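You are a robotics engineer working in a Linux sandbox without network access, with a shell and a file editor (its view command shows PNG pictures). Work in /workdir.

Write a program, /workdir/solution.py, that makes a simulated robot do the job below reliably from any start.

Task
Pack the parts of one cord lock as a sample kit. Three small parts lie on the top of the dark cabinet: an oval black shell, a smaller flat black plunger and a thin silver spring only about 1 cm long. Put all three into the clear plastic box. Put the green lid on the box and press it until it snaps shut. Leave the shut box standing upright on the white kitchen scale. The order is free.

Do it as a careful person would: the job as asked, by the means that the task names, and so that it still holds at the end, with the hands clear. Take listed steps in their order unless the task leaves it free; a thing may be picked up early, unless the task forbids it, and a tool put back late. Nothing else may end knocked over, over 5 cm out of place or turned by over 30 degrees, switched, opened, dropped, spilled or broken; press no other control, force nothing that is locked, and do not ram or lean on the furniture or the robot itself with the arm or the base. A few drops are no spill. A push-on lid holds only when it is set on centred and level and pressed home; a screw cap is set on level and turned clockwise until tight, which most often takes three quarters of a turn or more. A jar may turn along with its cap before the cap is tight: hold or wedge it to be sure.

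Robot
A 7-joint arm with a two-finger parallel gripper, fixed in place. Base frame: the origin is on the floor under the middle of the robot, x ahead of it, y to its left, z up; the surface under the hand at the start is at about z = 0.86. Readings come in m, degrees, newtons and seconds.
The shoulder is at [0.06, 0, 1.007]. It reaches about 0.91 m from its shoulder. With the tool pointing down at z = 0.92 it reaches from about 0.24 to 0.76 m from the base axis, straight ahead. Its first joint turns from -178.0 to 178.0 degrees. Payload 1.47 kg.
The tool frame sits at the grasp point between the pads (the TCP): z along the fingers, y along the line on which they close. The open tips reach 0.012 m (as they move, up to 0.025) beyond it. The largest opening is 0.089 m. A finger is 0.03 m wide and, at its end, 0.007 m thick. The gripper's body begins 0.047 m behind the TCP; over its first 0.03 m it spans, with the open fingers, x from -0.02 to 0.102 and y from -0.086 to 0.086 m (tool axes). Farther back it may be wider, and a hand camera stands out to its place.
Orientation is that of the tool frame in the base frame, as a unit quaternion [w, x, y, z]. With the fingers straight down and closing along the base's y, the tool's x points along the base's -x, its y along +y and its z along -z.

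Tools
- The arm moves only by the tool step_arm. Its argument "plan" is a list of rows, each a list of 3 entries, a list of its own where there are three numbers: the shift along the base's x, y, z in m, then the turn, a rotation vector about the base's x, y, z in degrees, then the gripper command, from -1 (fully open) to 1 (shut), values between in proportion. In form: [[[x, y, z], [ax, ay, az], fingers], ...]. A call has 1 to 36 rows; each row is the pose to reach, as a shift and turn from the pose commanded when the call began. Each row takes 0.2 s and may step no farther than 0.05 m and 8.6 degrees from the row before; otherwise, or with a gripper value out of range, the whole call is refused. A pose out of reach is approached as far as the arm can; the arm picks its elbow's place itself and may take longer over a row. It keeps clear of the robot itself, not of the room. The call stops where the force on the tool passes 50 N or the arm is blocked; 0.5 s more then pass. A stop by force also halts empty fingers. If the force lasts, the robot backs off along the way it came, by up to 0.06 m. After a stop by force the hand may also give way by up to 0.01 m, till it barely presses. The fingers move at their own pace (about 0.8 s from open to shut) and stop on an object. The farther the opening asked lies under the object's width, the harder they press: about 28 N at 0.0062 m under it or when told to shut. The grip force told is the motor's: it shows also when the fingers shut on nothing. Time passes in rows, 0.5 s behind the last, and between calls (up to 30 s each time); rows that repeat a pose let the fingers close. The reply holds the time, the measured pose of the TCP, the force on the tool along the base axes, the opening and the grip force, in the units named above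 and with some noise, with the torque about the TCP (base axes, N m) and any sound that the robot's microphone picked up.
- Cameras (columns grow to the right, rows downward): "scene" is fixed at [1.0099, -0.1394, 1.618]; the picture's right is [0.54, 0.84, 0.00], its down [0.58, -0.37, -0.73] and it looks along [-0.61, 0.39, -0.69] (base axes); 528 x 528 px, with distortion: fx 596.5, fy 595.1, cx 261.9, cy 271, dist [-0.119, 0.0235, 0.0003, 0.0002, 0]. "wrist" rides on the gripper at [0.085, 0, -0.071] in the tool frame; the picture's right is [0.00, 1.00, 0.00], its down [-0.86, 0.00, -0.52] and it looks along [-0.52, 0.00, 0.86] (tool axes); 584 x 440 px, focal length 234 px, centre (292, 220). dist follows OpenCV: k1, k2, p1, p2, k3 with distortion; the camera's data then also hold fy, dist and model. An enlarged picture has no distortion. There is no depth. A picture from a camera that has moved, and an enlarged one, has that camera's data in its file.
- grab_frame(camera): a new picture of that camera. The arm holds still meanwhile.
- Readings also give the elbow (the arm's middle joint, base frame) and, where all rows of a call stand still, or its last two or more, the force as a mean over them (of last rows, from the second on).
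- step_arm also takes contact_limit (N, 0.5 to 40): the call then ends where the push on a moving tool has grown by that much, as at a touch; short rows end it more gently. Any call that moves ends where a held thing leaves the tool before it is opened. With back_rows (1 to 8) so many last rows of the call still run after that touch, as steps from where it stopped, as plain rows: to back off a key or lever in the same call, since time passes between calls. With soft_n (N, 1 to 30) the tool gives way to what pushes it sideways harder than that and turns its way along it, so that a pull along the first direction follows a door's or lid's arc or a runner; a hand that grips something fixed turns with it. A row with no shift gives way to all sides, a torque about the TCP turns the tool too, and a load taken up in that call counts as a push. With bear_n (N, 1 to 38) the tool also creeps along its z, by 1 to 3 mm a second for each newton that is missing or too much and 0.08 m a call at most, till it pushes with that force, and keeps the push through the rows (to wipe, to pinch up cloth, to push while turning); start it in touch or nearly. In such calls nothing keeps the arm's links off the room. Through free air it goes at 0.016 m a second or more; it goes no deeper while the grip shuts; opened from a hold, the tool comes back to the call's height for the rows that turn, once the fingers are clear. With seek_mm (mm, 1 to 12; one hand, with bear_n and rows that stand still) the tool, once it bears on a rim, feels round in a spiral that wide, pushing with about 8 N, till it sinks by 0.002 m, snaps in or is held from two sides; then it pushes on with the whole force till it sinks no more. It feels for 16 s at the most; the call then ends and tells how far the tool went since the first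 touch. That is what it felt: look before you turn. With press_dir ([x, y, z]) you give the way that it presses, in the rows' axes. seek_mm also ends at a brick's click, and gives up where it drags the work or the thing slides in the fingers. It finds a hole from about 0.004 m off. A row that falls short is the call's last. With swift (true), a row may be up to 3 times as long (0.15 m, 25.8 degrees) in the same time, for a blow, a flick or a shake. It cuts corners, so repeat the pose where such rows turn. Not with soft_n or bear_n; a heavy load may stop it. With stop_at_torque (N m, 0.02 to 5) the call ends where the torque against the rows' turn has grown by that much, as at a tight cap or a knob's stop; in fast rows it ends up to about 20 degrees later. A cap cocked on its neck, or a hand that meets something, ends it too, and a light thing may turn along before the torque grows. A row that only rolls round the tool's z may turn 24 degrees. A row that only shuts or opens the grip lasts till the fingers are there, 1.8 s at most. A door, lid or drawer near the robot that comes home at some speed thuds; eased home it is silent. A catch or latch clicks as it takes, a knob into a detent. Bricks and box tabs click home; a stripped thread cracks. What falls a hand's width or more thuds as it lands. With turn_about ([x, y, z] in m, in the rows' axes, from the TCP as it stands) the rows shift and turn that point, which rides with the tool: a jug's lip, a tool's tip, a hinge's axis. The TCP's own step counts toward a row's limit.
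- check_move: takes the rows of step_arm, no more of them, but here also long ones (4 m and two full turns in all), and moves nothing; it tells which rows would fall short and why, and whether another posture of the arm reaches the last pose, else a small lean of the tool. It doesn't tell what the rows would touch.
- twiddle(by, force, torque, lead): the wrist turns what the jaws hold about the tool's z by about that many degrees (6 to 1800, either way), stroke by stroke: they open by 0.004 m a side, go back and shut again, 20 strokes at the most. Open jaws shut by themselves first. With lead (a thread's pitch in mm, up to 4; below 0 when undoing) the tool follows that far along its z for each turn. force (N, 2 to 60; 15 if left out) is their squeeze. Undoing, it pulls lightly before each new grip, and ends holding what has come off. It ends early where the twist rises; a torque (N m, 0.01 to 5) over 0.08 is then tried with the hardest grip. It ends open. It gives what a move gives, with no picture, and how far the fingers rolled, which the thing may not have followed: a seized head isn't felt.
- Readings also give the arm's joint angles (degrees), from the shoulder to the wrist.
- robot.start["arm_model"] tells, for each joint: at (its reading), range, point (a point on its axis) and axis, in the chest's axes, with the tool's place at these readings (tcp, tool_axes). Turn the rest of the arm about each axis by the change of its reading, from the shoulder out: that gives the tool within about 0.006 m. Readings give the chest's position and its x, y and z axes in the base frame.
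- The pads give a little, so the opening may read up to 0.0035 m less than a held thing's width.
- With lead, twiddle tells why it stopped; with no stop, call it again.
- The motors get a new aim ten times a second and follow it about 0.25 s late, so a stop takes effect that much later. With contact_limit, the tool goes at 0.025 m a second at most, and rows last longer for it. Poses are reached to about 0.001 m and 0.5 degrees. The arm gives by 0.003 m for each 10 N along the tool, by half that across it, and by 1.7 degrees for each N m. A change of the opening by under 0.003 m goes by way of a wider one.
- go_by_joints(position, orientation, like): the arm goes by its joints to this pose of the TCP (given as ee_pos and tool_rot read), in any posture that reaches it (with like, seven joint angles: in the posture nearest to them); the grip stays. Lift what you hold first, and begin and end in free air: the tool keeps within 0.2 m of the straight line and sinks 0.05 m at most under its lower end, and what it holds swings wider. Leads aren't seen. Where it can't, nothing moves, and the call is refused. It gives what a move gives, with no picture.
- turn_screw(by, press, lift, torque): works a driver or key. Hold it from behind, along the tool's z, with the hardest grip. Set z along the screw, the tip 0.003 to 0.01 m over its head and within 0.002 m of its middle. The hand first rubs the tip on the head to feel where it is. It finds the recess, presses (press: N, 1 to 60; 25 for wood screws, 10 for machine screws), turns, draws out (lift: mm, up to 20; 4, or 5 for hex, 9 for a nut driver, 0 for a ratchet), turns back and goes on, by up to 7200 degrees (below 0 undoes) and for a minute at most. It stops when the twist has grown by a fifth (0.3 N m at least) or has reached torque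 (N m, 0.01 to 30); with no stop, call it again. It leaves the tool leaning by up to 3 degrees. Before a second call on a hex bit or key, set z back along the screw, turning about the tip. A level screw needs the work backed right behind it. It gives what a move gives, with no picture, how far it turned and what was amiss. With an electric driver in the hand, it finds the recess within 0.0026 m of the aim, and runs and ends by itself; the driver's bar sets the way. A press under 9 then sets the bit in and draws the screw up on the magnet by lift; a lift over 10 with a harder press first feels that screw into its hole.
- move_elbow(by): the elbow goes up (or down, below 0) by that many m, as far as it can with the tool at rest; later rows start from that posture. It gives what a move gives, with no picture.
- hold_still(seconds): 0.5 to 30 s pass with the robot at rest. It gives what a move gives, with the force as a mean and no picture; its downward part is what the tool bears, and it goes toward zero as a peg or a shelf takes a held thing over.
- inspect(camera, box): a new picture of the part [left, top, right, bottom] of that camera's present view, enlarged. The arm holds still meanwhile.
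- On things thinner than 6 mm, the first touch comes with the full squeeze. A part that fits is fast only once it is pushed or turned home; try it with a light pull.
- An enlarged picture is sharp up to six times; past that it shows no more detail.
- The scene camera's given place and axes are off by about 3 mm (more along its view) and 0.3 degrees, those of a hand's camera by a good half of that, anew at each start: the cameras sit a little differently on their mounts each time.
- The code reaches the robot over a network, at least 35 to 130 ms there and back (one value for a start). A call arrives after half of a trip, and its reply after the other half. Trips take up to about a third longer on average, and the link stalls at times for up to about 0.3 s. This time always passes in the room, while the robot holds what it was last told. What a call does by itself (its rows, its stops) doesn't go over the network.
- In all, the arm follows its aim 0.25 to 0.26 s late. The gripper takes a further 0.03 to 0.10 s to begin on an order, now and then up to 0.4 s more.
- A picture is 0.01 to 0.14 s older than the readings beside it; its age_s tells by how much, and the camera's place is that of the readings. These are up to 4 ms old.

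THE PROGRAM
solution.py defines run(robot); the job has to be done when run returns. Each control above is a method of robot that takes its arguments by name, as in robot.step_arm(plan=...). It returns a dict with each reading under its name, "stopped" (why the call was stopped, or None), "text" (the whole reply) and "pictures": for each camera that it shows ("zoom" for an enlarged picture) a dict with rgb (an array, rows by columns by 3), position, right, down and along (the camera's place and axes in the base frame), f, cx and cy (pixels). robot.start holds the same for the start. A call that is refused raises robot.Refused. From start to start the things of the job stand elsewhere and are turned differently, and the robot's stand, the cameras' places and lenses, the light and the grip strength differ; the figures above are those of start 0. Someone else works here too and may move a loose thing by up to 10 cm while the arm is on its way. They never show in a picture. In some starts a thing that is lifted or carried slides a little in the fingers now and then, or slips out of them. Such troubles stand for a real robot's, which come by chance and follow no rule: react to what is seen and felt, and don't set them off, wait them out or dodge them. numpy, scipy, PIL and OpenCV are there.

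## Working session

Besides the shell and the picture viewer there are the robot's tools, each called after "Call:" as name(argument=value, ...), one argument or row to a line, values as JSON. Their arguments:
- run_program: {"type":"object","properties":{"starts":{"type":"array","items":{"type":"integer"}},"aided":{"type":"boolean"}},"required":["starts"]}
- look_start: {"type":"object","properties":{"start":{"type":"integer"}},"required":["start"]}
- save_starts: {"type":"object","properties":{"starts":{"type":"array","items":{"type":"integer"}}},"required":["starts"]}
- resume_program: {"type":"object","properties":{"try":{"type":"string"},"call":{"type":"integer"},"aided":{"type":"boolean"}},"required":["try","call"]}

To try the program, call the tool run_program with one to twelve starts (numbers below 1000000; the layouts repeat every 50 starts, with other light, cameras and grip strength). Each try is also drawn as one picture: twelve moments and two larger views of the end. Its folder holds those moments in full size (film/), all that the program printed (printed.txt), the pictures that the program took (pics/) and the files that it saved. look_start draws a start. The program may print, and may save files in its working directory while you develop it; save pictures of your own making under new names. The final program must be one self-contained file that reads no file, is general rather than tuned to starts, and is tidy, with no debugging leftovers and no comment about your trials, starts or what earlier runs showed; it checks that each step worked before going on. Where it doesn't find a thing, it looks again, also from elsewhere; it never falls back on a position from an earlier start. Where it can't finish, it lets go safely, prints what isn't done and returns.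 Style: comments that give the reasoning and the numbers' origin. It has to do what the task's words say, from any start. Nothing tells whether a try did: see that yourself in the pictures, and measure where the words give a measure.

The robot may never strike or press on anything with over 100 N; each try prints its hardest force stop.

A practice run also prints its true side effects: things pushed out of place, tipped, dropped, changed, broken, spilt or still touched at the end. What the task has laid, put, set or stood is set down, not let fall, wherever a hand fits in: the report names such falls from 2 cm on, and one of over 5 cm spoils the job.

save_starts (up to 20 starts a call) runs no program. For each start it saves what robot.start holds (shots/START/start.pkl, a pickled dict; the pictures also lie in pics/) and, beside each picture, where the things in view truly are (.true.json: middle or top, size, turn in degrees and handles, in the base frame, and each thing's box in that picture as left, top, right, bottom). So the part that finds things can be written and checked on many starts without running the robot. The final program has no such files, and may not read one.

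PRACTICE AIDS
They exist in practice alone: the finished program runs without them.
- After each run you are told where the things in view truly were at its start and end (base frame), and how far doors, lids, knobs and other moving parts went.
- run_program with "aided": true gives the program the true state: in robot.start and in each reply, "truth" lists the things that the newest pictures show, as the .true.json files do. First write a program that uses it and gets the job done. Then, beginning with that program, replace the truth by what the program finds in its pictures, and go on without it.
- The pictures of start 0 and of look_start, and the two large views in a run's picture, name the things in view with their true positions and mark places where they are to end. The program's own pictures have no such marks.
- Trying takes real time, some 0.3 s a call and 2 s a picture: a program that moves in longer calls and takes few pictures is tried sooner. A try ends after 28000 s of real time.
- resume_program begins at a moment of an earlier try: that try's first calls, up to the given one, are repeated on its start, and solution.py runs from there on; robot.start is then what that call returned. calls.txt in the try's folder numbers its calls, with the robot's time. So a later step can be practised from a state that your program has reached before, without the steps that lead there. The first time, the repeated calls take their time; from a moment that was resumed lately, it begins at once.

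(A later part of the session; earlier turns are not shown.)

View /workdir/dev/m.png

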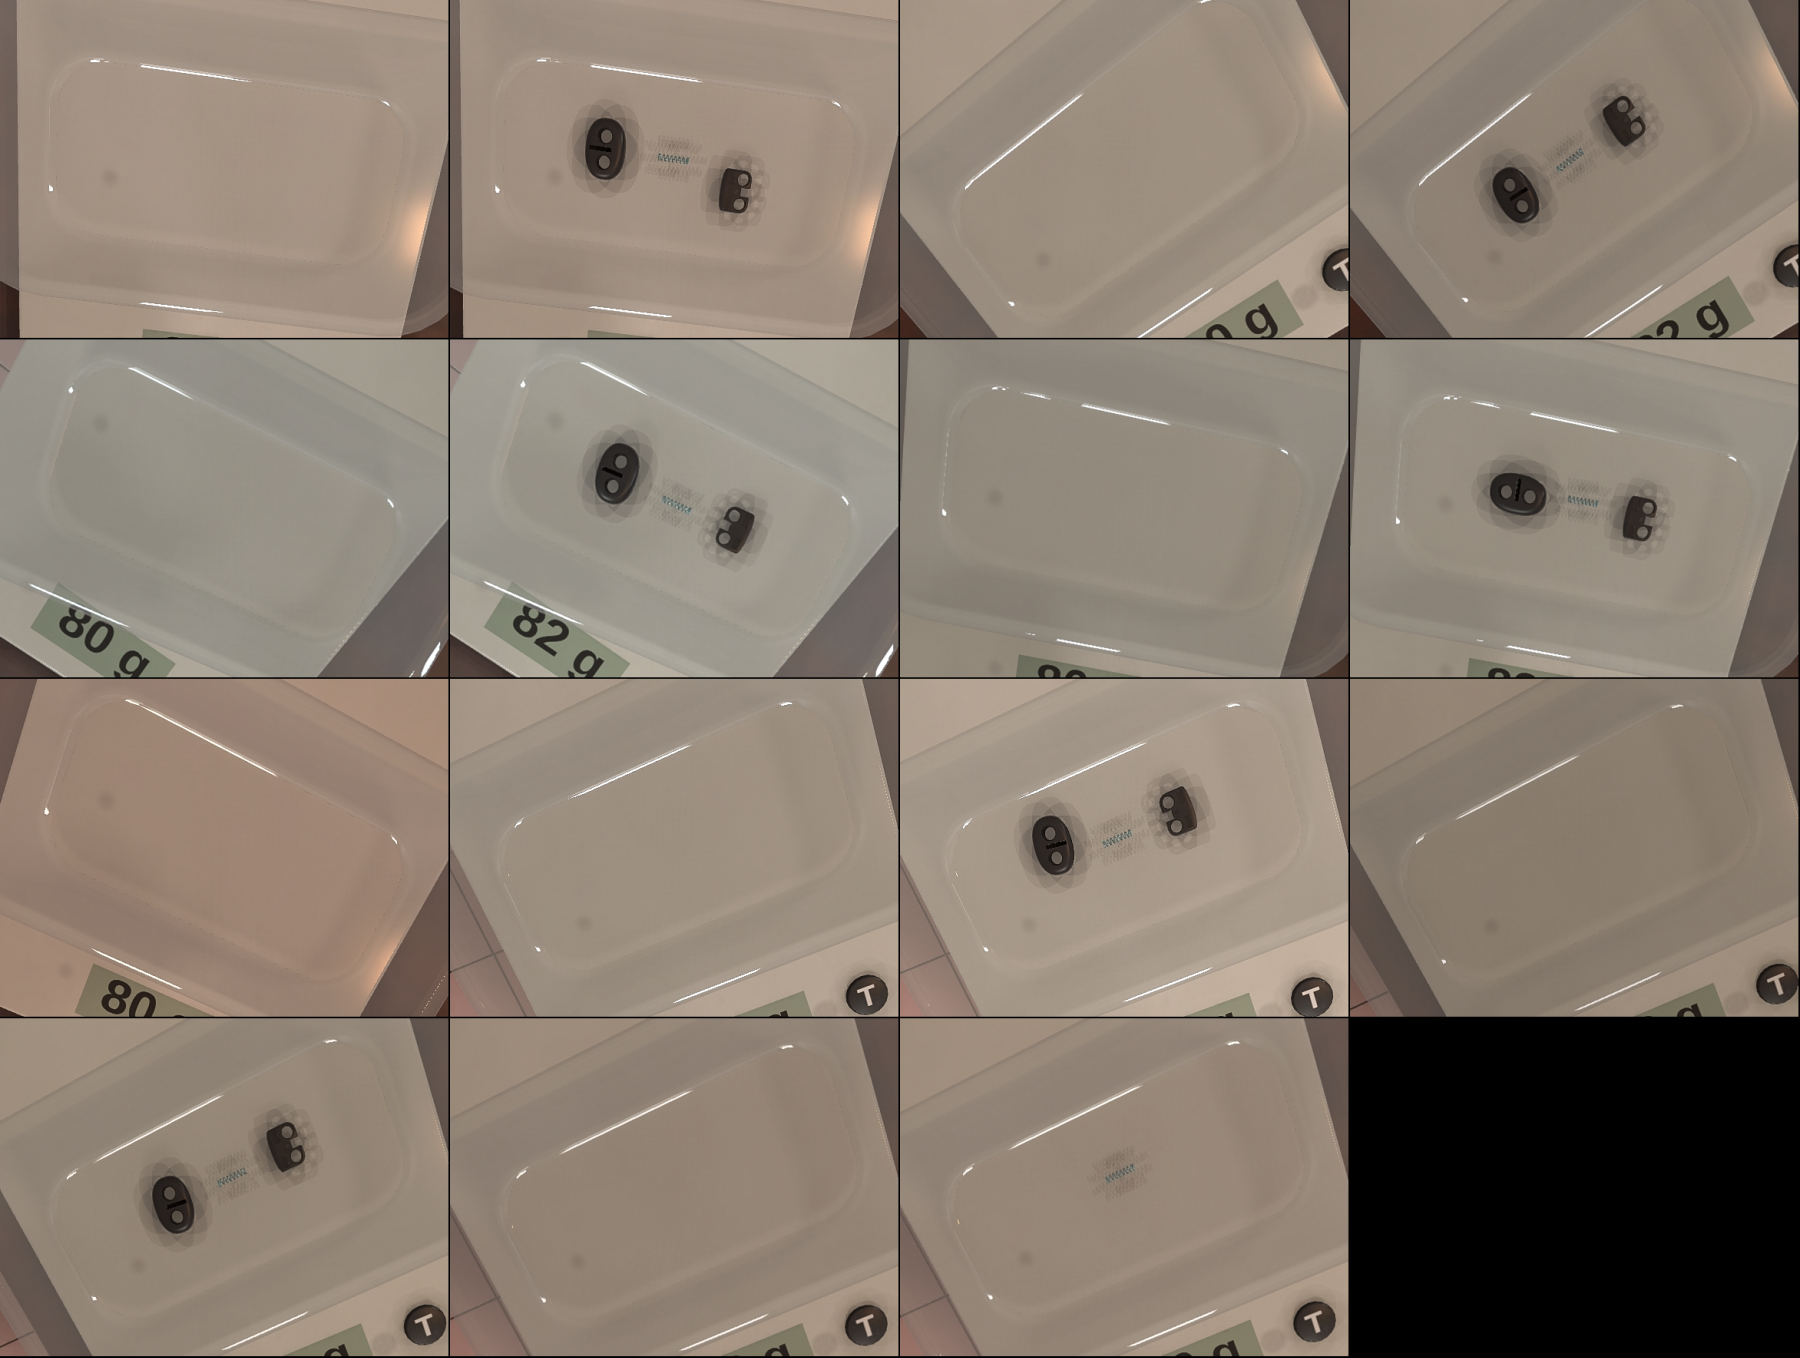

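```bash
cd /workdir/dev && wc -l p*.py && cat p0_head.py p1_geom.py p2_vision.py
```

```text
   16 p0_head.py
   98 p1_geom.py
  177 p2_vision.py
   58 p3_parts.py
  116 p4_arm.py
  256 p5_room.py
  369 p6_job.py
 1090 total
import contextlib
import itertools

import cv2
import numpy as np
from scipy import fft, ndimage, optimize, spatial
from scipy.spatial.transform import Rotation

# ------------------------------------------------------------------ robot and things
UP = np.array([0.0, 0.0, 1.0])
SHOULDER = np.array([0.06, 0.0, 1.007])
TABLE_Z = 0.86          # the task's figure for the cabinet top; every descent ends by touch
FULL_OPEN = 0.0885      # opening at gripper command -1
TIP = 0.025             # reach of the tips beyond the TCP at openings under 0.035
CAMERA = np.array([0.085, 0.0, -0.071])     # wrist camera in the tool frame
CAMERA_LEAN = 31.2      # it looks this many degrees towards the fingers


class Mishap(Exception):
    """A step did not work; the job goes on from a fresh look."""


# ------------------------------------------------------------------ geometry
def wrap(angle, period=360.0):
    return (angle + period / 2) % period - period / 2


def unit(heading):
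    return np.array([np.cos(np.radians(heading)), np.sin(np.radians(heading)), 0.0])


def heading_of(vector):
    return float(np.degrees(np.arctan2(vector[1], vector[0])))


def at_height(point, z):
    return np.array([point[0], point[1], z])


def flat_distance(a, b):
    return float(np.hypot(a[0] - b[0], a[1] - b[1]))


class Pose:
    """A tool pose. With the fingers down, heading is the way to the camera (the tool's x);
    pitch then swings the fingers towards the camera's side, roll towards the tool's y."""

    def __init__(self, p, heading, pitch=0.0, roll=0.0):
        self.p, self.heading, self.pitch, self.roll = np.array(p, float), heading, pitch, roll
        down = np.column_stack([unit(heading), unit(heading - 90), -UP])
        self.R = down @ Rotation.from_euler("YX", [pitch, -roll], degrees=True).as_matrix()

    @staticmethod
    def from_reading(reply):
        w, x, y, z = reply["tool_rot"]
        matrix = np.diag([1, -1, -1]) @ Rotation.from_quat([x, y, z, w]).as_matrix()
        yaw, pitch, roll = Rotation.from_matrix(matrix).as_euler("ZYX", degrees=True)
        return Pose(reply["ee_pos"], -yaw, pitch, -roll)

    def at(self, p):
        return Pose(p, self.heading, self.pitch, self.roll)

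    def shifted(self, shift):
        return self.at(self.p + shift)

    def blend(self, other, f):
        return Pose(self.p + f * (other.p - self.p), self.heading + f * (other.heading - self.heading),
                    self.pitch + f * (other.pitch - self.pitch), self.roll + f * (other.roll - self.roll))

    def turn_to(self, other):
        return Rotation.from_matrix(other.R @ self.R.T).as_rotvec(degrees=True)

    def world(self, points):
        return self.p + np.asarray(points) @ self.R.T

    def local(self, points):
        return (np.asarray(points) - self.p) @ self.R


class View:
    """One picture with its camera."""

    def __init__(self, picture):
        self.rgb = np.ascontiguousarray(picture["rgb"])
        self.height, self.width = self.rgb.shape[:2]
        self.position = np.array(picture["position"], float)
        self.axes = np.array([picture["right"], picture["down"], picture["along"]], float)
        self.f, self.fy = picture["f"], picture.get("fy", picture["f"])
        self.cx, self.cy = picture["cx"], picture["cy"]
        self.dist = picture.get("dist")

    def project(self, points):
        """Pixel of each point; far outside the picture for points behind the camera."""
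        q = (np.asarray(points) - self.position) @ self.axes.T
        depth = np.maximum(q[..., 2], 1e-3)
        x, y = q[..., 0] / depth, q[..., 1] / depth
        if self.dist is not None:
            k1, k2, p1, p2, k3 = self.dist
            r2 = np.minimum(x * x + y * y, 1.0)     # the polynomial folds back outside the field of view
            k = 1 + r2 * (k1 + r2 * (k2 + r2 * k3))
            x, y = (x * k + 2 * p1 * x * y + p2 * (r2 + 2 * x * x),
                    y * k + 2 * p2 * x * y + p1 * (r2 + 2 * y * y))
        return self.f * x + self.cx, self.fy * y + self.cy

    def sample(self, points, step=0.0):
        """Colours at the points, smoothed for a grid of that step, and which points are in the picture."""
        u, v = self.project(points)
        rgb = self.rgb.astype("f4")
        pixels = step * self.f / np.linalg.norm(points.reshape(-1, 3).mean(axis=0) - self.position)
        if pixels > 1.2:
            rgb = cv2.GaussianBlur(rgb, (0, 0), 0.4 * pixels)
        flat = [np.clip(c, -9, 9999).reshape(len(c), -1).astype("f4") for c in (u, v)]
        colours = cv2.remap(rgb, *flat, cv2.INTER_LINEAR, borderMode=cv2.BORDER_REPLICATE)
        return colours.reshape(points.shape), (u > 0) & (u < self.width - 1) & (v > 0) & (v < self.height - 1)


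class Plan:
    """A square of a level plane, redrawn from a picture as if seen from straight above.
    Columns run along the base's x, rows along its y."""

    def __init__(self, view, centre, half, step):
        self.view, self.centre, self.step = view, np.array(centre, float), step
        self.middle = int(half / step)
        rows, columns = np.mgrid[:2 * self.middle + 1, :2 * self.middle + 1]
        self.points = self.place(columns, rows)
        self.rgb, self.seen = view.sample(self.points, step)

    def place(self, column, row):
        offset = np.stack([column - self.middle, row - self.middle, np.zeros_like(row)], axis=-1)
        return self.centre + offset * self.step


class Frame:
    """The top of a thing that lies level; its own x runs along its length."""

    def __init__(self, centre, heading, length=0.0, width=0.0):
        self.centre, self.heading, self.length, self.width = np.array(centre, float), heading, length, width
        self.along, self.across = unit(heading), unit(heading + 90)

    def world(self, x, y=0.0):
        return self.centre + np.multiply.outer(x, self.along) + np.multiply.outer(y, self.across)

    def local(self, points):
        offset = np.asarray(points) - self.centre
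        return offset @ self.along, offset @ self.across

    def moved(self, centre, heading):
        return Frame(centre, heading, self.length, self.width)

    def covers(self, points, margin=0.0):
        x, y = self.local(points)
        return (abs(x) < self.length / 2 + margin) & (abs(y) < self.width / 2 + margin)


# ------------------------------------------------------------------ seeing the large things
def tones(rgb):
    """Log colours: their differences do not depend on exposure or colour cast. The offset tames dark grain."""
    return np.log(rgb + 12.0)


def greenness(rgb):
    tone = tones(rgb)
    return tone[..., 1] - np.maximum(tone[..., 0], tone[..., 2])


def is_wood(rgb):
    """Dark and reddish. The pink floor is as red but far lighter; walls and the hand are grey."""
    red, green, blue = np.moveaxis(rgb, -1, 0)
    return (red > 1.22 * green) & (red > 1.3 * blue) & (red > 22) & (red + green + blue < 250)


class Outline:
    """The top edge of a thing: a rounded rectangle, as points with outward normals (complex numbers)."""

    def __init__(self, name, length, width, corner, share, green=None):
        self.name, self.length, self.width, self.green = name, length, width, green
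        self.share = share      # this much of it must fit in a close picture
        a, b = length / 2 - corner, width / 2 - corner
        hubs = [complex(a, b), complex(-a, b), complex(-a, -b), complex(a, -b)]
        points, normals = [], []
        for k, hub in enumerate(hubs):
            arc = np.exp(0.5j * np.pi * (k + np.linspace(0, 1, 8)))
            side = np.linspace(hub, hubs[(k + 1) % 4], int(abs(hub - hubs[(k + 1) % 4]) / 0.004))[1:-1]
            points += [*(hub + corner * arc), *(side + corner * arc[-1])]
            normals += [*arc, *np.full(len(side), arc[-1])]
        self.points, self.normals = np.array(points), np.array(normals)

    def match(self, view, around, half, allowed=None):
        """Best place in a square of the plane through `around`, and the share of the outline that has
        an edge along it there. Edges count by direction alone, since the clear box is lighter than
        the wood but darker than the scale."""
        plan = Plan(view, around, half + self.length / 2, 0.0025)
        tone = cv2.GaussianBlur(tones(plan.rgb), (0, 0), 1.0)
        slope = np.gradient(tone, axis=1) + 1j * np.gradient(tone, axis=0)
        # Squaring drops the slope's sign; 0.025 a cell is steeper than wood grain, flatter than the box.
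        field = (slope ** 2).sum(-1) / ((abs(slope) ** 2).sum(-1) + 0.025 ** 2)
        field *= ndimage.binary_erosion(plan.seen, iterations=3)
        wanted = plan.seen if allowed is None else plan.seen & allowed(plan.points)
        if self.green is not None:
            wanted = wanted & ((cv2.blur(greenness(plan.rgb), (20, 20)) > 0.1) == self.green)
        size = [fft.next_fast_len(len(field) + 60)] * 2      # padded, so that the outline cannot wrap round
        spectrum = fft.fft2(field.astype("c8"), size)
        best = 0.0, None
        for heading in range(0, 180, 3):
            turn = np.exp(1j * np.radians(heading))
            cells = np.round(self.points * turn / plan.step)
            kernel = np.zeros(size, "c8")
            kernel[cells.imag.astype(int), cells.real.astype(int)] = (self.normals * turn) ** 2 / len(cells)
            score = wanted * fft.ifft2(spectrum * fft.fft2(kernel).conj()).real[:len(field), :len(field)]
            row, column = np.unravel_index(score.argmax(), score.shape)
            if score[row, column] > best[0]:
                best = float(score[row, column]), Frame(plan.place(column, row), heading, self.length, self.width)
        return best

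    def refine(self, view, frame):
        """Fit the outline to the outermost sharp edge near it. Its apparent size gives its height.
        Returns the share of points that fit within 1 mm, and the better frame."""
        points, normals = self.points, self.normals
        model = np.column_stack([normals.real, normals.imag, (normals / points).imag * abs(points) ** 2,
                                 (normals * points.conj()).real])       # shift x, shift y, turn, growth
        share = 0.0
        for window in (0.006, 0.004, 0.002):
            offsets = np.arange(window, -window, -0.0002)
            strip = points[:, None, None] + normals[:, None, None] * (
                offsets[:, None] + 1j * np.linspace(-0.0015, 0.0015, 5))
            rgb, seen = view.sample(frame.world(strip.real, strip.imag))
            rgb = rgb.mean(axis=2)
            profile = np.clip(greenness(rgb), 0, 0.25)[..., None] if self.green else tones(rgb)
            slope = np.linalg.norm(ndimage.gaussian_filter1d(profile, 2.5, axis=1, order=1), axis=-1) / 0.2
            peaks = (slope == ndimage.maximum_filter1d(slope, 15, axis=1)) & (slope > 0.04)    # per mm
            peaks[:, [0, -1]] = False
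            found = peaks.any(axis=1) & seen.all(axis=(1, 2))
            if found.mean() < 0.25:
                return 0.0, frame
            edge = offsets[peaks.argmax(axis=1)][found]
            fit = optimize.least_squares(lambda q: model[found] @ q - edge, np.zeros(4), x_scale="jac",
                                         loss="cauchy", f_scale=0.0005)
            share = np.sum(abs(fit.fun) < 0.001) / len(points)
            centre = view.position + (frame.world(*fit.x[:2]) - view.position) / (1 + fit.x[3])
            frame = frame.moved(centre, frame.heading + np.degrees(fit.x[2]))
        return share, frame


BOX = Outline("box", 0.162, 0.090, 0.025, 0.7, green=False)
LID = Outline("lid", 0.170, 0.098, 0.029, 0.6, green=True)
SCALE = Outline("scale", 0.220, 0.170, 0.018, 0.5)       # the box hides part of its edge


def largest_wood(views):
    """Points of the largest patch of wood at the cabinet's height, and those on its border."""
    plans = [Plan(view, at_height(SHOULDER, TABLE_Z), 1.2, 0.005) for view in views]
    wood = np.any([is_wood(plan.rgb) & plan.seen for plan in plans], axis=0)
    seen = ndimage.binary_erosion(np.any([plan.seen for plan in plans], axis=0), iterations=3)
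    labels, _ = ndimage.label(ndimage.binary_opening(wood, iterations=4))
    patch = labels == np.bincount(labels[labels > 0], minlength=2)[1:].argmax() + 1
    return plans[0].points[patch], plans[0].points[patch & ~ndimage.binary_erosion(patch) & seen]


def find_cabinet(view):
    """The cabinet's top, with `across` pointing at the wall behind it. Its front and back edges
    are the longest straight borders of the wood. None unless they lie a cabinet's depth apart."""
    points, border = largest_wood([view])
    if len(border) < 100:
        return None

    def counts(offsets):        # border points in each centimetre, from -2 m on
        return np.bincount(((offsets + 2) / 0.01).astype(int))

    heading = max(np.arange(0, 180, 0.5), key=lambda h: np.sum(counts(border @ unit(h + 90)) ** 2))
    if unit(heading + 90) @ (points.mean(axis=0) - SHOULDER) < 0:
        heading += 180
    axes = Frame([0, 0, TABLE_Z], heading)
    (x, y), edges = axes.local(points), axes.local(border)[1]
    front, back = (counts(edges[side * (edges - y.mean()) > 0.1]) for side in (-1, 1))
    if min(front.max(initial=0), back.max(initial=0)) < 20:
        return None
    front, back = front.argmax() * 0.01 - 1.995, back.argmax() * 0.01 - 1.995
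    centre = axes.world((x.min() + x.max()) / 2, (front + back) / 2)
    return Frame(centre, heading, np.ptp(x), back - front) if 0.35 < back - front < 0.7 else None


def find_clutter(cabinet, overviews, others):
    """Points of the cabinet's top where something stands: no picture shows wood there. Glare, and the
    stretched image of a tall thing, lie elsewhere in each picture and so drop out."""
    plans = [Plan(view, cabinet.centre, cabinet.length / 2 + 0.1, 0.005) for view in overviews + others]
    points = plans[0].points
    wood = np.any([is_wood(plan.rgb) & plan.seen for plan in plans], axis=0)
    # The open fingers hide what lies below row 255.
    shown = np.any([plan.seen & (view.project(points)[1] < 255) for plan, view in zip(plans, overviews)], axis=0)
    covered = shown & ~wood & cabinet.covers(points, -0.012)
    return points[ndimage.binary_opening(covered, np.ones((6, 6)))]        # 30 mm: larger than the parts
```

```bash
cd /workdir/dev && cat p3_parts.py p4_arm.py
```

```text
# ------------------------------------------------------------------ seeing the small parts
PARTS = ("spring", "shell", "plunger")


class Part(Frame):
    def __init__(self, centre, heading, length, width):
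        super().__init__(centre, heading, length, width)
        # Shell 22 x 15 mm, plunger 16 x 12 mm, spring 12 x 3 mm; blur adds about 1 mm.
        self.kind = "shell" if length > 0.0205 else "plunger" if width > 0.0062 else "spring"


def find_parts(view, around, half, on_wood):
    """Small sharp things on a plain ground in the plane through `around`. All three are greyer
    than the wood, which their shadows are not; on a light ground the black ones are far darker."""
    plan = Plan(view, around, half, 0.0005)
    tone = cv2.GaussianBlur(tones(plan.rgb), (0, 0), 1.0)
    light, red = tone.mean(axis=-1), cv2.GaussianBlur(tone[..., 0] - tone[..., 2], (0, 0), 0.7)
    sharpness = np.hypot(*np.gradient(light)) / 0.5     # per mm: 0.02 on wood, over 0.2 on a part

    def ground(channel):        # the median over 40 mm, twice the largest part
        coarse = cv2.resize(channel, None, fx=0.2, fy=0.2, interpolation=cv2.INTER_AREA)
        return cv2.resize(ndimage.median_filter(coarse, 17), channel.shape[::-1])

    contrast = ground(red) - red if on_wood else 0.35 * (ground(light) - light)
    # Cutting at half the local peak keeps grey streaks of the grain from joining a part.
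    odd = contrast > np.clip(0.5 * ndimage.maximum_filter(contrast, 41), 0.1, 0.17)
    odd = ndimage.binary_fill_holes(ndimage.binary_closing(odd, iterations=2))
    labels, _ = ndimage.label(ndimage.binary_opening(odd))
    parts = []
    for label, (rows, columns) in enumerate(ndimage.find_objects(labels), 1):
        if min(rows.start, columns.start) < 14:
            continue
        window = np.s_[rows.start - 14:rows.stop + 14, columns.start - 14:columns.stop + 14]
        blob = labels[window] == label
        if not 60 < blob.sum() < 1700 or not plan.seen[window].all():       # 15 to 425 square mm
            continue
        distance = ndimage.distance_transform_edt(~blob)
        ring = (distance > 3) & (distance < 14)
        ring_red, ring_light = red[window][ring], light[window][ring]
        mixed = (abs(ring_red - np.median(ring_red)) > 0.13) | (abs(ring_light - np.median(ring_light)) > 0.6)
        if mixed.mean() > 0.25 or np.percentile(sharpness[window][blob], 85) < 0.1:
            continue        # a corner of something large, or a soft stain
        cells = np.argwhere(blob)[:, ::-1]
        axes = np.linalg.eigh(np.cov(cells.T))[1]
        width, length = (np.ptp(cells @ axes, axis=0) + 1) * plan.step
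        if 0.008 < length < 0.028 and width < 0.021:
            column, row = cells.mean(axis=0) + (columns.start - 14, rows.start - 14)
            parts.append(Part(plan.place(column, row), heading_of(axes[:, 1]), length, width))
    return parts


def has_coils(view, part):
    """In a close picture the brightness along a spring ripples by 10 %, along a gleaming edge by 1 %."""
    x, y = np.meshgrid(np.arange(-0.005, 0.005, 0.0002), np.arange(-0.001, 0.0011, 0.0002))
    line = tones(view.sample(part.world(x, y))[0]).mean(axis=(0, 2))
    return np.std(ndimage.gaussian_filter1d(line, 0.8) - ndimage.gaussian_filter1d(line, 4)) > 0.035


# ------------------------------------------------------------------ the arm
def azimuth(point):
    return heading_of(point - SHOULDER)


def facing(heading, point):
    """The same heading, counted from straight outwards, so that turns never cross the wrist's stop."""
    return azimuth(point) + wrap(heading - azimuth(point))


def in_reach(pose):
    """By the arm model, the wrist's hinge lies 0.247 m behind the TCP and 0.076 m off the tool's axis,
    and the arm spans 0.649 m to it; 0.01 m stays in hand. Nearer than 0.19 m the arm meets itself."""
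    offset = pose.world([0, 0, -0.247]) - SHOULDER
    along = offset @ pose.R[:, 2]
    aside = np.sqrt(max(offset @ offset - along ** 2, 0.0))
    return np.hypot(along, aside - 0.076) < 0.639 and np.hypot(*offset[:2]) > 0.19


def hull(opening):
    """Points on the hand in the tool frame, as slices from the fingertips up to the wrist."""
    half = opening / 2
    slices = [(-0.015, 0.015, half + 0.007, TIP), (-0.016, 0.016, half + 0.016, TIP - 0.018),
              (-0.018, 0.018, half + 0.035, TIP - 0.058), (-0.02, 0.112, 0.086, -0.047),
              (-0.07, 0.112, 0.086, -0.1), (-0.055, 0.055, 0.055, -0.3)]
    return np.array([(x, y, z) for back, front, side, z in slices
                     for x in np.linspace(back, front, 5) for y in np.linspace(-side, side, 7)])


def steps(start, poses, stride, turn=8.0):
    """Rows from start through the poses, none longer than stride metres or turn degrees."""
    rows = []
    for pose in poses:
        angle = abs(pose.heading - start.heading) + np.hypot(pose.pitch - start.pitch, pose.roll - start.roll)
        count = int(max(np.linalg.norm(pose.p - start.p) / stride, angle / turn) - 1e-6) + 1
        rows += [start.blend(pose, (k + 1) / count) for k in range(count)]
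        start = pose
    return rows


class Arm:
    """`pose` is the pose last commanded, from which all rows count; `measured` lies within 1.5 mm of it."""

    def __init__(self, robot):
        self.robot = robot
        self.opening = FULL_OPEN        # as commanded; `width` is what the fingers read
        self.snapped = False
        self.read(robot.start)
        self.pose = self.measured

    def read(self, reply):
        pose = Pose.from_reading(reply)
        middle = azimuth(pose.p) - reply["joint angles"][6]     # tells which way the wrist is wound
        self.measured = Pose(pose.p, middle + wrap(pose.heading - middle), pose.pitch, pose.roll)
        self.width = reply["grip_width"]
        self.snapped |= "snap" in str(reply.get("heard"))

    def run(self, rows, **options):
        """Follow the rows. True if they ended at a touch; any other stop is a mishap."""
        fingers = float(np.clip(1 - 2 * self.opening / FULL_OPEN, -1, 1))
        size = 36 if abs(rows[-1].heading - self.pose.heading) < 120 else 20    # under half a turn a call
        for first in range(0, len(rows), size):
            part, start = rows[first:first + size], self.pose
            plan = [[(row.p - start.p).tolist(), start.turn_to(row).tolist(), fingers] for row in part]
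            try:
                reply = self.robot.step_arm(plan=plan, **options)
            except self.robot.Refused as refusal:
                raise Mishap(f"a move was refused ({refusal})") from refusal
            self.read(reply)
            self.pose, stopped = part[-1], reply["stopped"]
            if stopped and "as much as was asked" in stopped:       # the command stays on the rows' line
                self.pose = min(steps(start, part, 0.0002), key=lambda row: np.linalg.norm(row.p - self.measured.p))
                return True
            if stopped:
                self.pose = self.measured
                raise Mishap(f"the arm {stopped.split(';')[0]}")
        # Small errors are mostly the joints' sticking and differ with each move; large ones are real.
        error = self.measured.p - self.pose.p
        if np.linalg.norm(error) > 0.004 or np.linalg.norm(self.pose.turn_to(self.measured)) > 1.5:
            self.pose = self.measured
        else:
            self.pose = self.pose.shifted(0.2 * error)
        return False

    def move(self, poses, stride=0.04):
        rows = steps(self.pose, poses, stride)
        self.run(rows + rows[-1:] * 2)

    def rise(self, height):
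        self.move([self.pose.shifted(UP * height)], 0.01)

    def grip(self, opening):
        self.opening = opening
        self.run([self.pose] * 3)

    def feel(self, goal, slow=0.008, beyond=0.005, force=1.5):
        """Go down to the goal until something is touched: at 25 mm/s, and from `slow` above it at 5 mm/s,
        at which the arm's lag of 0.25 s adds only about 2 N. Returns how far above the goal that was."""
        near = goal.shifted(UP * min(slow, self.pose.p[2] - goal.p[2]))
        rows = steps(self.pose, [near], 0.005) + steps(near, [goal.shifted(-UP * beyond)], 0.001)
        return self.measured.p[2] - goal.p[2] if self.run(rows, contact_limit=force) else -np.inf

    def picture(self):
        return View(self.robot.grab_frame(camera="wrist")["pictures"]["wrist"])

    def close_up(self, point, radius):
        """Enlarged picture of a level patch, kept above row 238, where the fingertips come in."""
        x, y, z = self.pose.local(point) - CAMERA
        sine, cosine = np.sin(np.radians(CAMERA_LEAN)), np.cos(np.radians(CAMERA_LEAN))
        scale = 234 / (z * cosine - x * sine)       # pixels per metre there
        half = np.array([584 / 440, 1]) * np.clip(1.1 * radius * scale, 37, 118)
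        middle = np.clip([292 + y * scale, 220 - (x * cosine + z * sine) * scale], half, (584, 238) - half)
        box = [int(edge) for edge in (*(middle - half), *(middle + half))]
        return View(self.robot.inspect(camera="wrist", box=box)["pictures"]["zoom"])
```

```bash
cd /workdir/dev && cat p5_room.py
```

```text
# ------------------------------------------------------------------ moving and looking in the room
SCALE_Z = TABLE_Z + 0.018       # top of the scale
CLUTTER_HEIGHT = 0.28            # other things are taken to be as tall as a large flask
BOX_RIM = 0.060                 # the box's outline above its foot
BOX_FLOOR = 0.003
LID_RIM = 0.024                 # the lid's outline above the feet of its two tabs
LID_SEAT = 0.0065               # and above the box's outline when it is on
HEIGHTS = {"scale": [SCALE_Z], "box": [TABLE_Z + BOX_RIM, SCALE_Z + BOX_RIM],
           "lid": [TABLE_Z + LID_RIM, TABLE_Z + BOX_RIM + LID_SEAT, SCALE_Z + BOX_RIM + LID_SEAT]}


class Room:
    """What is known of the cabinet and the things on it, and how the hand gets about among them."""

    def __init__(self, arm):
        self.arm = arm
        self.cabinet = None
        self.things = {}                # name: where it was last seen
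        self.clutter = np.zeros((0, 3))     # points under whatever else stands on the cabinet
        self.no_parts = []              # spots that looked like a part from afar but were none
        self.held = None                # name of what the hand carries, that thing and the hand at the pick
        self.load = np.zeros((0, 3))    # its corners in the tool frame

    def take(self, name, pose, corners):
        self.held, self.load = (name, self.things.pop(name), pose), pose.local(corners)

    def carried(self):
        """Where the held thing is if it has kept its place in the fingers."""
        _, thing, pick = self.held
        pose = self.arm.measured
        return thing.moved(pose.world(pick.local(thing.centre)), thing.heading + pose.heading - pick.heading)

    def leave(self):
        if self.held is not None:
            self.things[self.held[0]] = self.carried()
        self.held, self.load = None, np.zeros((0, 3))

    def past_wall(self, points):
        if self.cabinet is None:
            return -np.inf
        return self.cabinet.local(points)[1].max() - self.cabinet.width / 2

    def near_clutter(self, points, margin):
        if not len(self.clutter):
            return np.zeros(len(points), bool)
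        return spatial.distance.cdist(points[:, :2], self.clutter[::3, :2]).min(axis=1) < margin

    def headroom(self, points, margin, ignore=()):
        """Least height of the points over the cabinet and the things on it, widened by the margin."""
        ground = TABLE_Z + CLUTTER_HEIGHT * self.near_clutter(points, min(margin, 0.025))
        for name, thing in self.things.items():
            if name not in ignore:      # tops lie up to 4 mm above the outlines
                ground = np.maximum(ground, thing.covers(points, margin) * (thing.centre[2] + 0.004))
        return (points[:, 2] - ground).min()

    def allows(self, pose, opening=0.04):
        """In reach, with the wrist well off its stop (175 degrees) and the hand off the wall and the clutter."""
        if not in_reach(pose) or abs(pose.heading - azimuth(pose.p)) > 140:
            return False
        points = pose.world(hull(opening))
        low = points[points[:, 2] < TABLE_Z + CLUTTER_HEIGHT + 0.015]
        return self.past_wall(points) < -0.005 and not self.near_clutter(low, 0.025).any()

    def travel(self, goal):
        """Go to the goal no higher than need be, so that nothing can fall far: 15 mm over whatever
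        comes within 35 mm, which covers the corners that the arm cuts. Loads go at 0.1 m/s."""
        arm = self.arm
        shape = np.vstack([hull(max(arm.width, arm.opening)), self.load])
        stride = 0.02 if len(self.load) else 0.035
        path = []
        for pose in [arm.pose] + steps(arm.pose, [goal], stride):
            pose = pose.shifted(UP * max(0.015 - self.headroom(pose.world(shape), 0.035), 0.0))
            if self.cabinet is not None:
                pose = pose.shifted(-self.cabinet.across * max(self.past_wall(pose.world(shape)) + 0.005, 0.0))
            for _ in range(30):
                if in_reach(pose):
                    break
                pose = pose.shifted(unit(azimuth(pose.p)) * np.copysign(0.004, 0.4 - flat_distance(pose.p, SHOULDER)))
            path.append(pose)
        z = np.array([pose.p[2] for pose in path])
        z = np.minimum(np.maximum.accumulate(z), np.maximum.accumulate(z[::-1])[::-1])      # no dips
        arm.move([pose.at(at_height(pose.p, h)) for pose, h in zip(path, z)] + [goal], 0.045)

    def viewpoint(self, point, distance, heading=None):
        """A pose with the camera as straight above the point as may be. A pitch of 12 degrees puts
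        the point in the middle of the part of the picture that the fingers leave free."""
        outward = azimuth(point)
        heading = outward if heading is None else heading
        for back in sorted(np.arange(-0.2, 0.6, 0.01), key=abs):
            pitch = 12 + np.degrees(np.arctan2(back * np.cos(np.radians(heading - outward)), distance))
            pose = Pose(point + UP * distance - unit(outward) * back, heading, pitch)
            pose = pose.shifted(-pose.R @ CAMERA)
            if self.allows(pose, FULL_OPEN):
                return pose
        raise Mishap("there is no place to look from")

    def look(self, point, distance, radius, heading=None):
        self.travel(self.viewpoint(point, distance, heading))
        return self.arm.close_up(point, radius)

    def overview(self, direction, radius):
        """A wide picture from 0.5 m above the cabinet, with the camera looking straight down."""
        self.arm.opening = FULL_OPEN
        pose = Pose(at_height(SHOULDER, TABLE_Z + 0.5) + radius * unit(direction), direction, CAMERA_LEAN)
        self.travel(pose.shifted(-pose.R @ CAMERA))
        return self.arm.picture()

    def survey(self):
        """Find the cabinet, starting towards the wood in the first pictures, then note the large things."""
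        wood, _ = largest_wood([View(picture) for picture in self.arm.robot.start["pictures"].values()])
        wood = wood[np.linalg.norm(wood - SHOULDER, axis=1) < 0.85]
        direction = azimuth(wood.mean(axis=0)) if len(wood) else 0.0
        for turn in (0, 25, -25, 60, -60, 100, -100):
            view = self.overview(direction + turn, 0.47)
            self.cabinet = find_cabinet(view)
            if self.cabinet is not None:
                break
        else:
            raise Mishap("the cabinet was not found")
        for outline in (SCALE, LID, BOX):
            self.spot(outline, view)
        views = [view] + [self.overview_of(share * self.cabinet.length) for share in (0.33, -0.25)]
        self.clutter = find_clutter(self.cabinet, views, [View(self.arm.robot.start["pictures"]["scene"])])
        for thing in self.things.values():
            self.explain(thing)

    def overview_of(self, along):
        middle = self.cabinet.world(along)
        return self.overview(azimuth(middle), np.clip(flat_distance(middle, SHOULDER), 0.42, 0.52))

    def explain(self, thing):
        """What lies under a known thing, or is hidden by it, is no clutter."""
        self.clutter = self.clutter[~thing.covers(self.clutter, 0.045)]

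    def may_be(self, outline, points):
        """Whether the thing's outline could be centred there: it is as high as what it stands on makes it."""
        free = self.cabinet.covers(points, 0.02)
        if outline is not SCALE and "scale" in self.things:
            z = points[0, 0, 2]
            if z > TABLE_Z + BOX_RIM + 0.012:
                free &= self.things["scale"].covers(points, 0.02)
            elif z > TABLE_Z + BOX_RIM - 0.012:
                free &= ~self.things["scale"].covers(points)
        return free

    def spot(self, outline, view, not_at=()):
        """Note the likeliest place of a large thing in a wide picture."""
        def allowed(points):
            free = self.may_be(outline, points)
            for place in not_at:
                free &= np.linalg.norm(points - at_height(place, points[0, 0, 2]), axis=-1) > 0.04
            return free

        found = [outline.match(view, at_height(self.cabinet.centre, z), self.cabinet.length / 2, allowed)
                 for z in HEIGHTS[outline.name]]
        score, frame = max(found, key=lambda pair: pair[0])
        if score > 0.45:
            self.things[outline.name] = frame

    def measure(self, outline, view, near):
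        """The thing in a close picture, up to 0.12 m from `near`, and whether its outline fits well."""
        heights, fits = np.array(HEIGHTS[outline.name]), []
        for z in heights:
            score, frame = outline.match(view, at_height(near, z), 0.12, lambda points: self.may_be(outline, points))
            if score > 0.4:
                fits.append((*outline.refine(view, frame), frame))
        if not fits:
            return None, False
        share, fitted, frame = max(fits, key=lambda fit: fit[0])
        z = heights[abs(heights - fitted.centre[2]).argmin()]
        if share < outline.share or abs(z - fitted.centre[2]) > 0.025:
            return frame, False
        if abs(z - fitted.centre[2]) > 0.008 and outline is not SCALE:
            return fitted, True         # it leans on something
        ray = fitted.centre - view.position
        return fitted.moved(view.position + ray * (z - view.position[2]) / ray[2], fitted.heading), True

    def locate(self, outline, distance=0.3, heading=None):
        """Look closely where the thing was last seen and follow it if it has been moved;
        failing that, look over the whole cabinet from several places. Returns it and its picture."""
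        tried = []
        for shift in (0.0, -0.25, 0.25, 0.0, None):
            for _ in range(3 * (outline.name in self.things)):
                last = self.things[outline.name]
                view = self.look(last.centre, distance, 0.13, heading)
                frame, good = self.measure(outline, view, last.centre)
                moved = frame is not None and flat_distance(frame.centre, last.centre) > 0.03
                if good or moved:
                    self.things[outline.name] = frame
                if good and not moved:
                    self.explain(frame)
                    return frame, view
                if not moved:
                    tried.append(last.centre)
                    break
            if shift is not None:
                self.spot(outline, self.overview_of(shift), tried[1:])
        raise Mishap(f"the {outline.name} was not found")

    def on_wood(self, points, view):
        """Which points of the cabinet's top the picture shows bare, with 4 mm to spare."""
        bare = self.cabinet.covers(points, -0.005)
        for name in HEIGHTS.keys() & self.things.keys():
            thing = self.things[name]
            for z in np.linspace(TABLE_Z, thing.centre[2], 3):
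                ray = points - view.position
                bare &= ~thing.covers(view.position + ray * (z - view.position[2]) / ray[..., 2:], 0.004)
        return bare

    def parts_on_cabinet(self, view, around, half):
        parts = find_parts(view, at_height(around, TABLE_Z + 0.003), half, on_wood=True)
        return [part for part in parts
                if self.on_wood(part.centre, view) and not self.near_clutter(part.centre[None], 0.03)[0]]

    def locate_part(self, kind):
        """Look closely where the part was last seen; else go over the cabinet patch by patch, nearest first,
        and then once more from lower down. Other parts are noted on the way. None if it is nowhere."""
        last = self.things.get(kind)
        origin = at_height(SHOULDER, TABLE_Z) if last is None else last.centre
        x, y = np.meshgrid(np.arange(-0.5, 0.51, 0.02) * self.cabinet.length,
                           np.arange(-0.5, 0.51, 0.04) * self.cabinet.width)
        spots = self.cabinet.world(x.ravel(), y.ravel())
        spots = spots[(np.linalg.norm(spots - SHOULDER, axis=1) < 0.86) & ~self.near_clutter(spots, 0.08)]
        for distance, radius in ((0.42, 0.14), (0.32, 0.1)):
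            left = spots
            while True:
                part = self.confirm_part(kind)
                if part is not None:
                    return part
                if len(left) < 4:
                    break
                nearest = left[np.linalg.norm(left - origin, axis=1).argmin()]
                middle = left[np.linalg.norm(left - nearest, axis=1) < 1.1 * radius].mean(axis=0)
                view = self.look(middle, distance, radius)
                for part in self.parts_on_cabinet(view, middle, 1.8 * radius):
                    if all(flat_distance(part.centre, spot) > 0.012 for spot in self.no_parts):
                        self.things[part.kind] = part
                u, v = view.project(left)       # a part is only found whole, so 40 pixels of border don't count
                seen = (abs(u - view.width / 2) < view.width / 2 - 40) & (abs(v - view.height / 2) < view.height / 2 - 40)
                left = left[~seen & (np.linalg.norm(left - nearest, axis=1) > 0.03)]
        return None

    def confirm_part(self, kind):
        last = self.things.pop(kind, None)
        if last is None:
            return None
        view = self.look(at_height(last.centre, TABLE_Z), 0.2, 0.05)
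        for part in sorted(self.parts_on_cabinet(view, last.centre, 0.08),
                           key=lambda part: -flat_distance(part.centre, last.centre)):
            if part.kind != "spring" or has_coils(view, part):
                self.things[part.kind] = part
            else:
                self.no_parts.append(part.centre)
        return self.things.get(kind)
```

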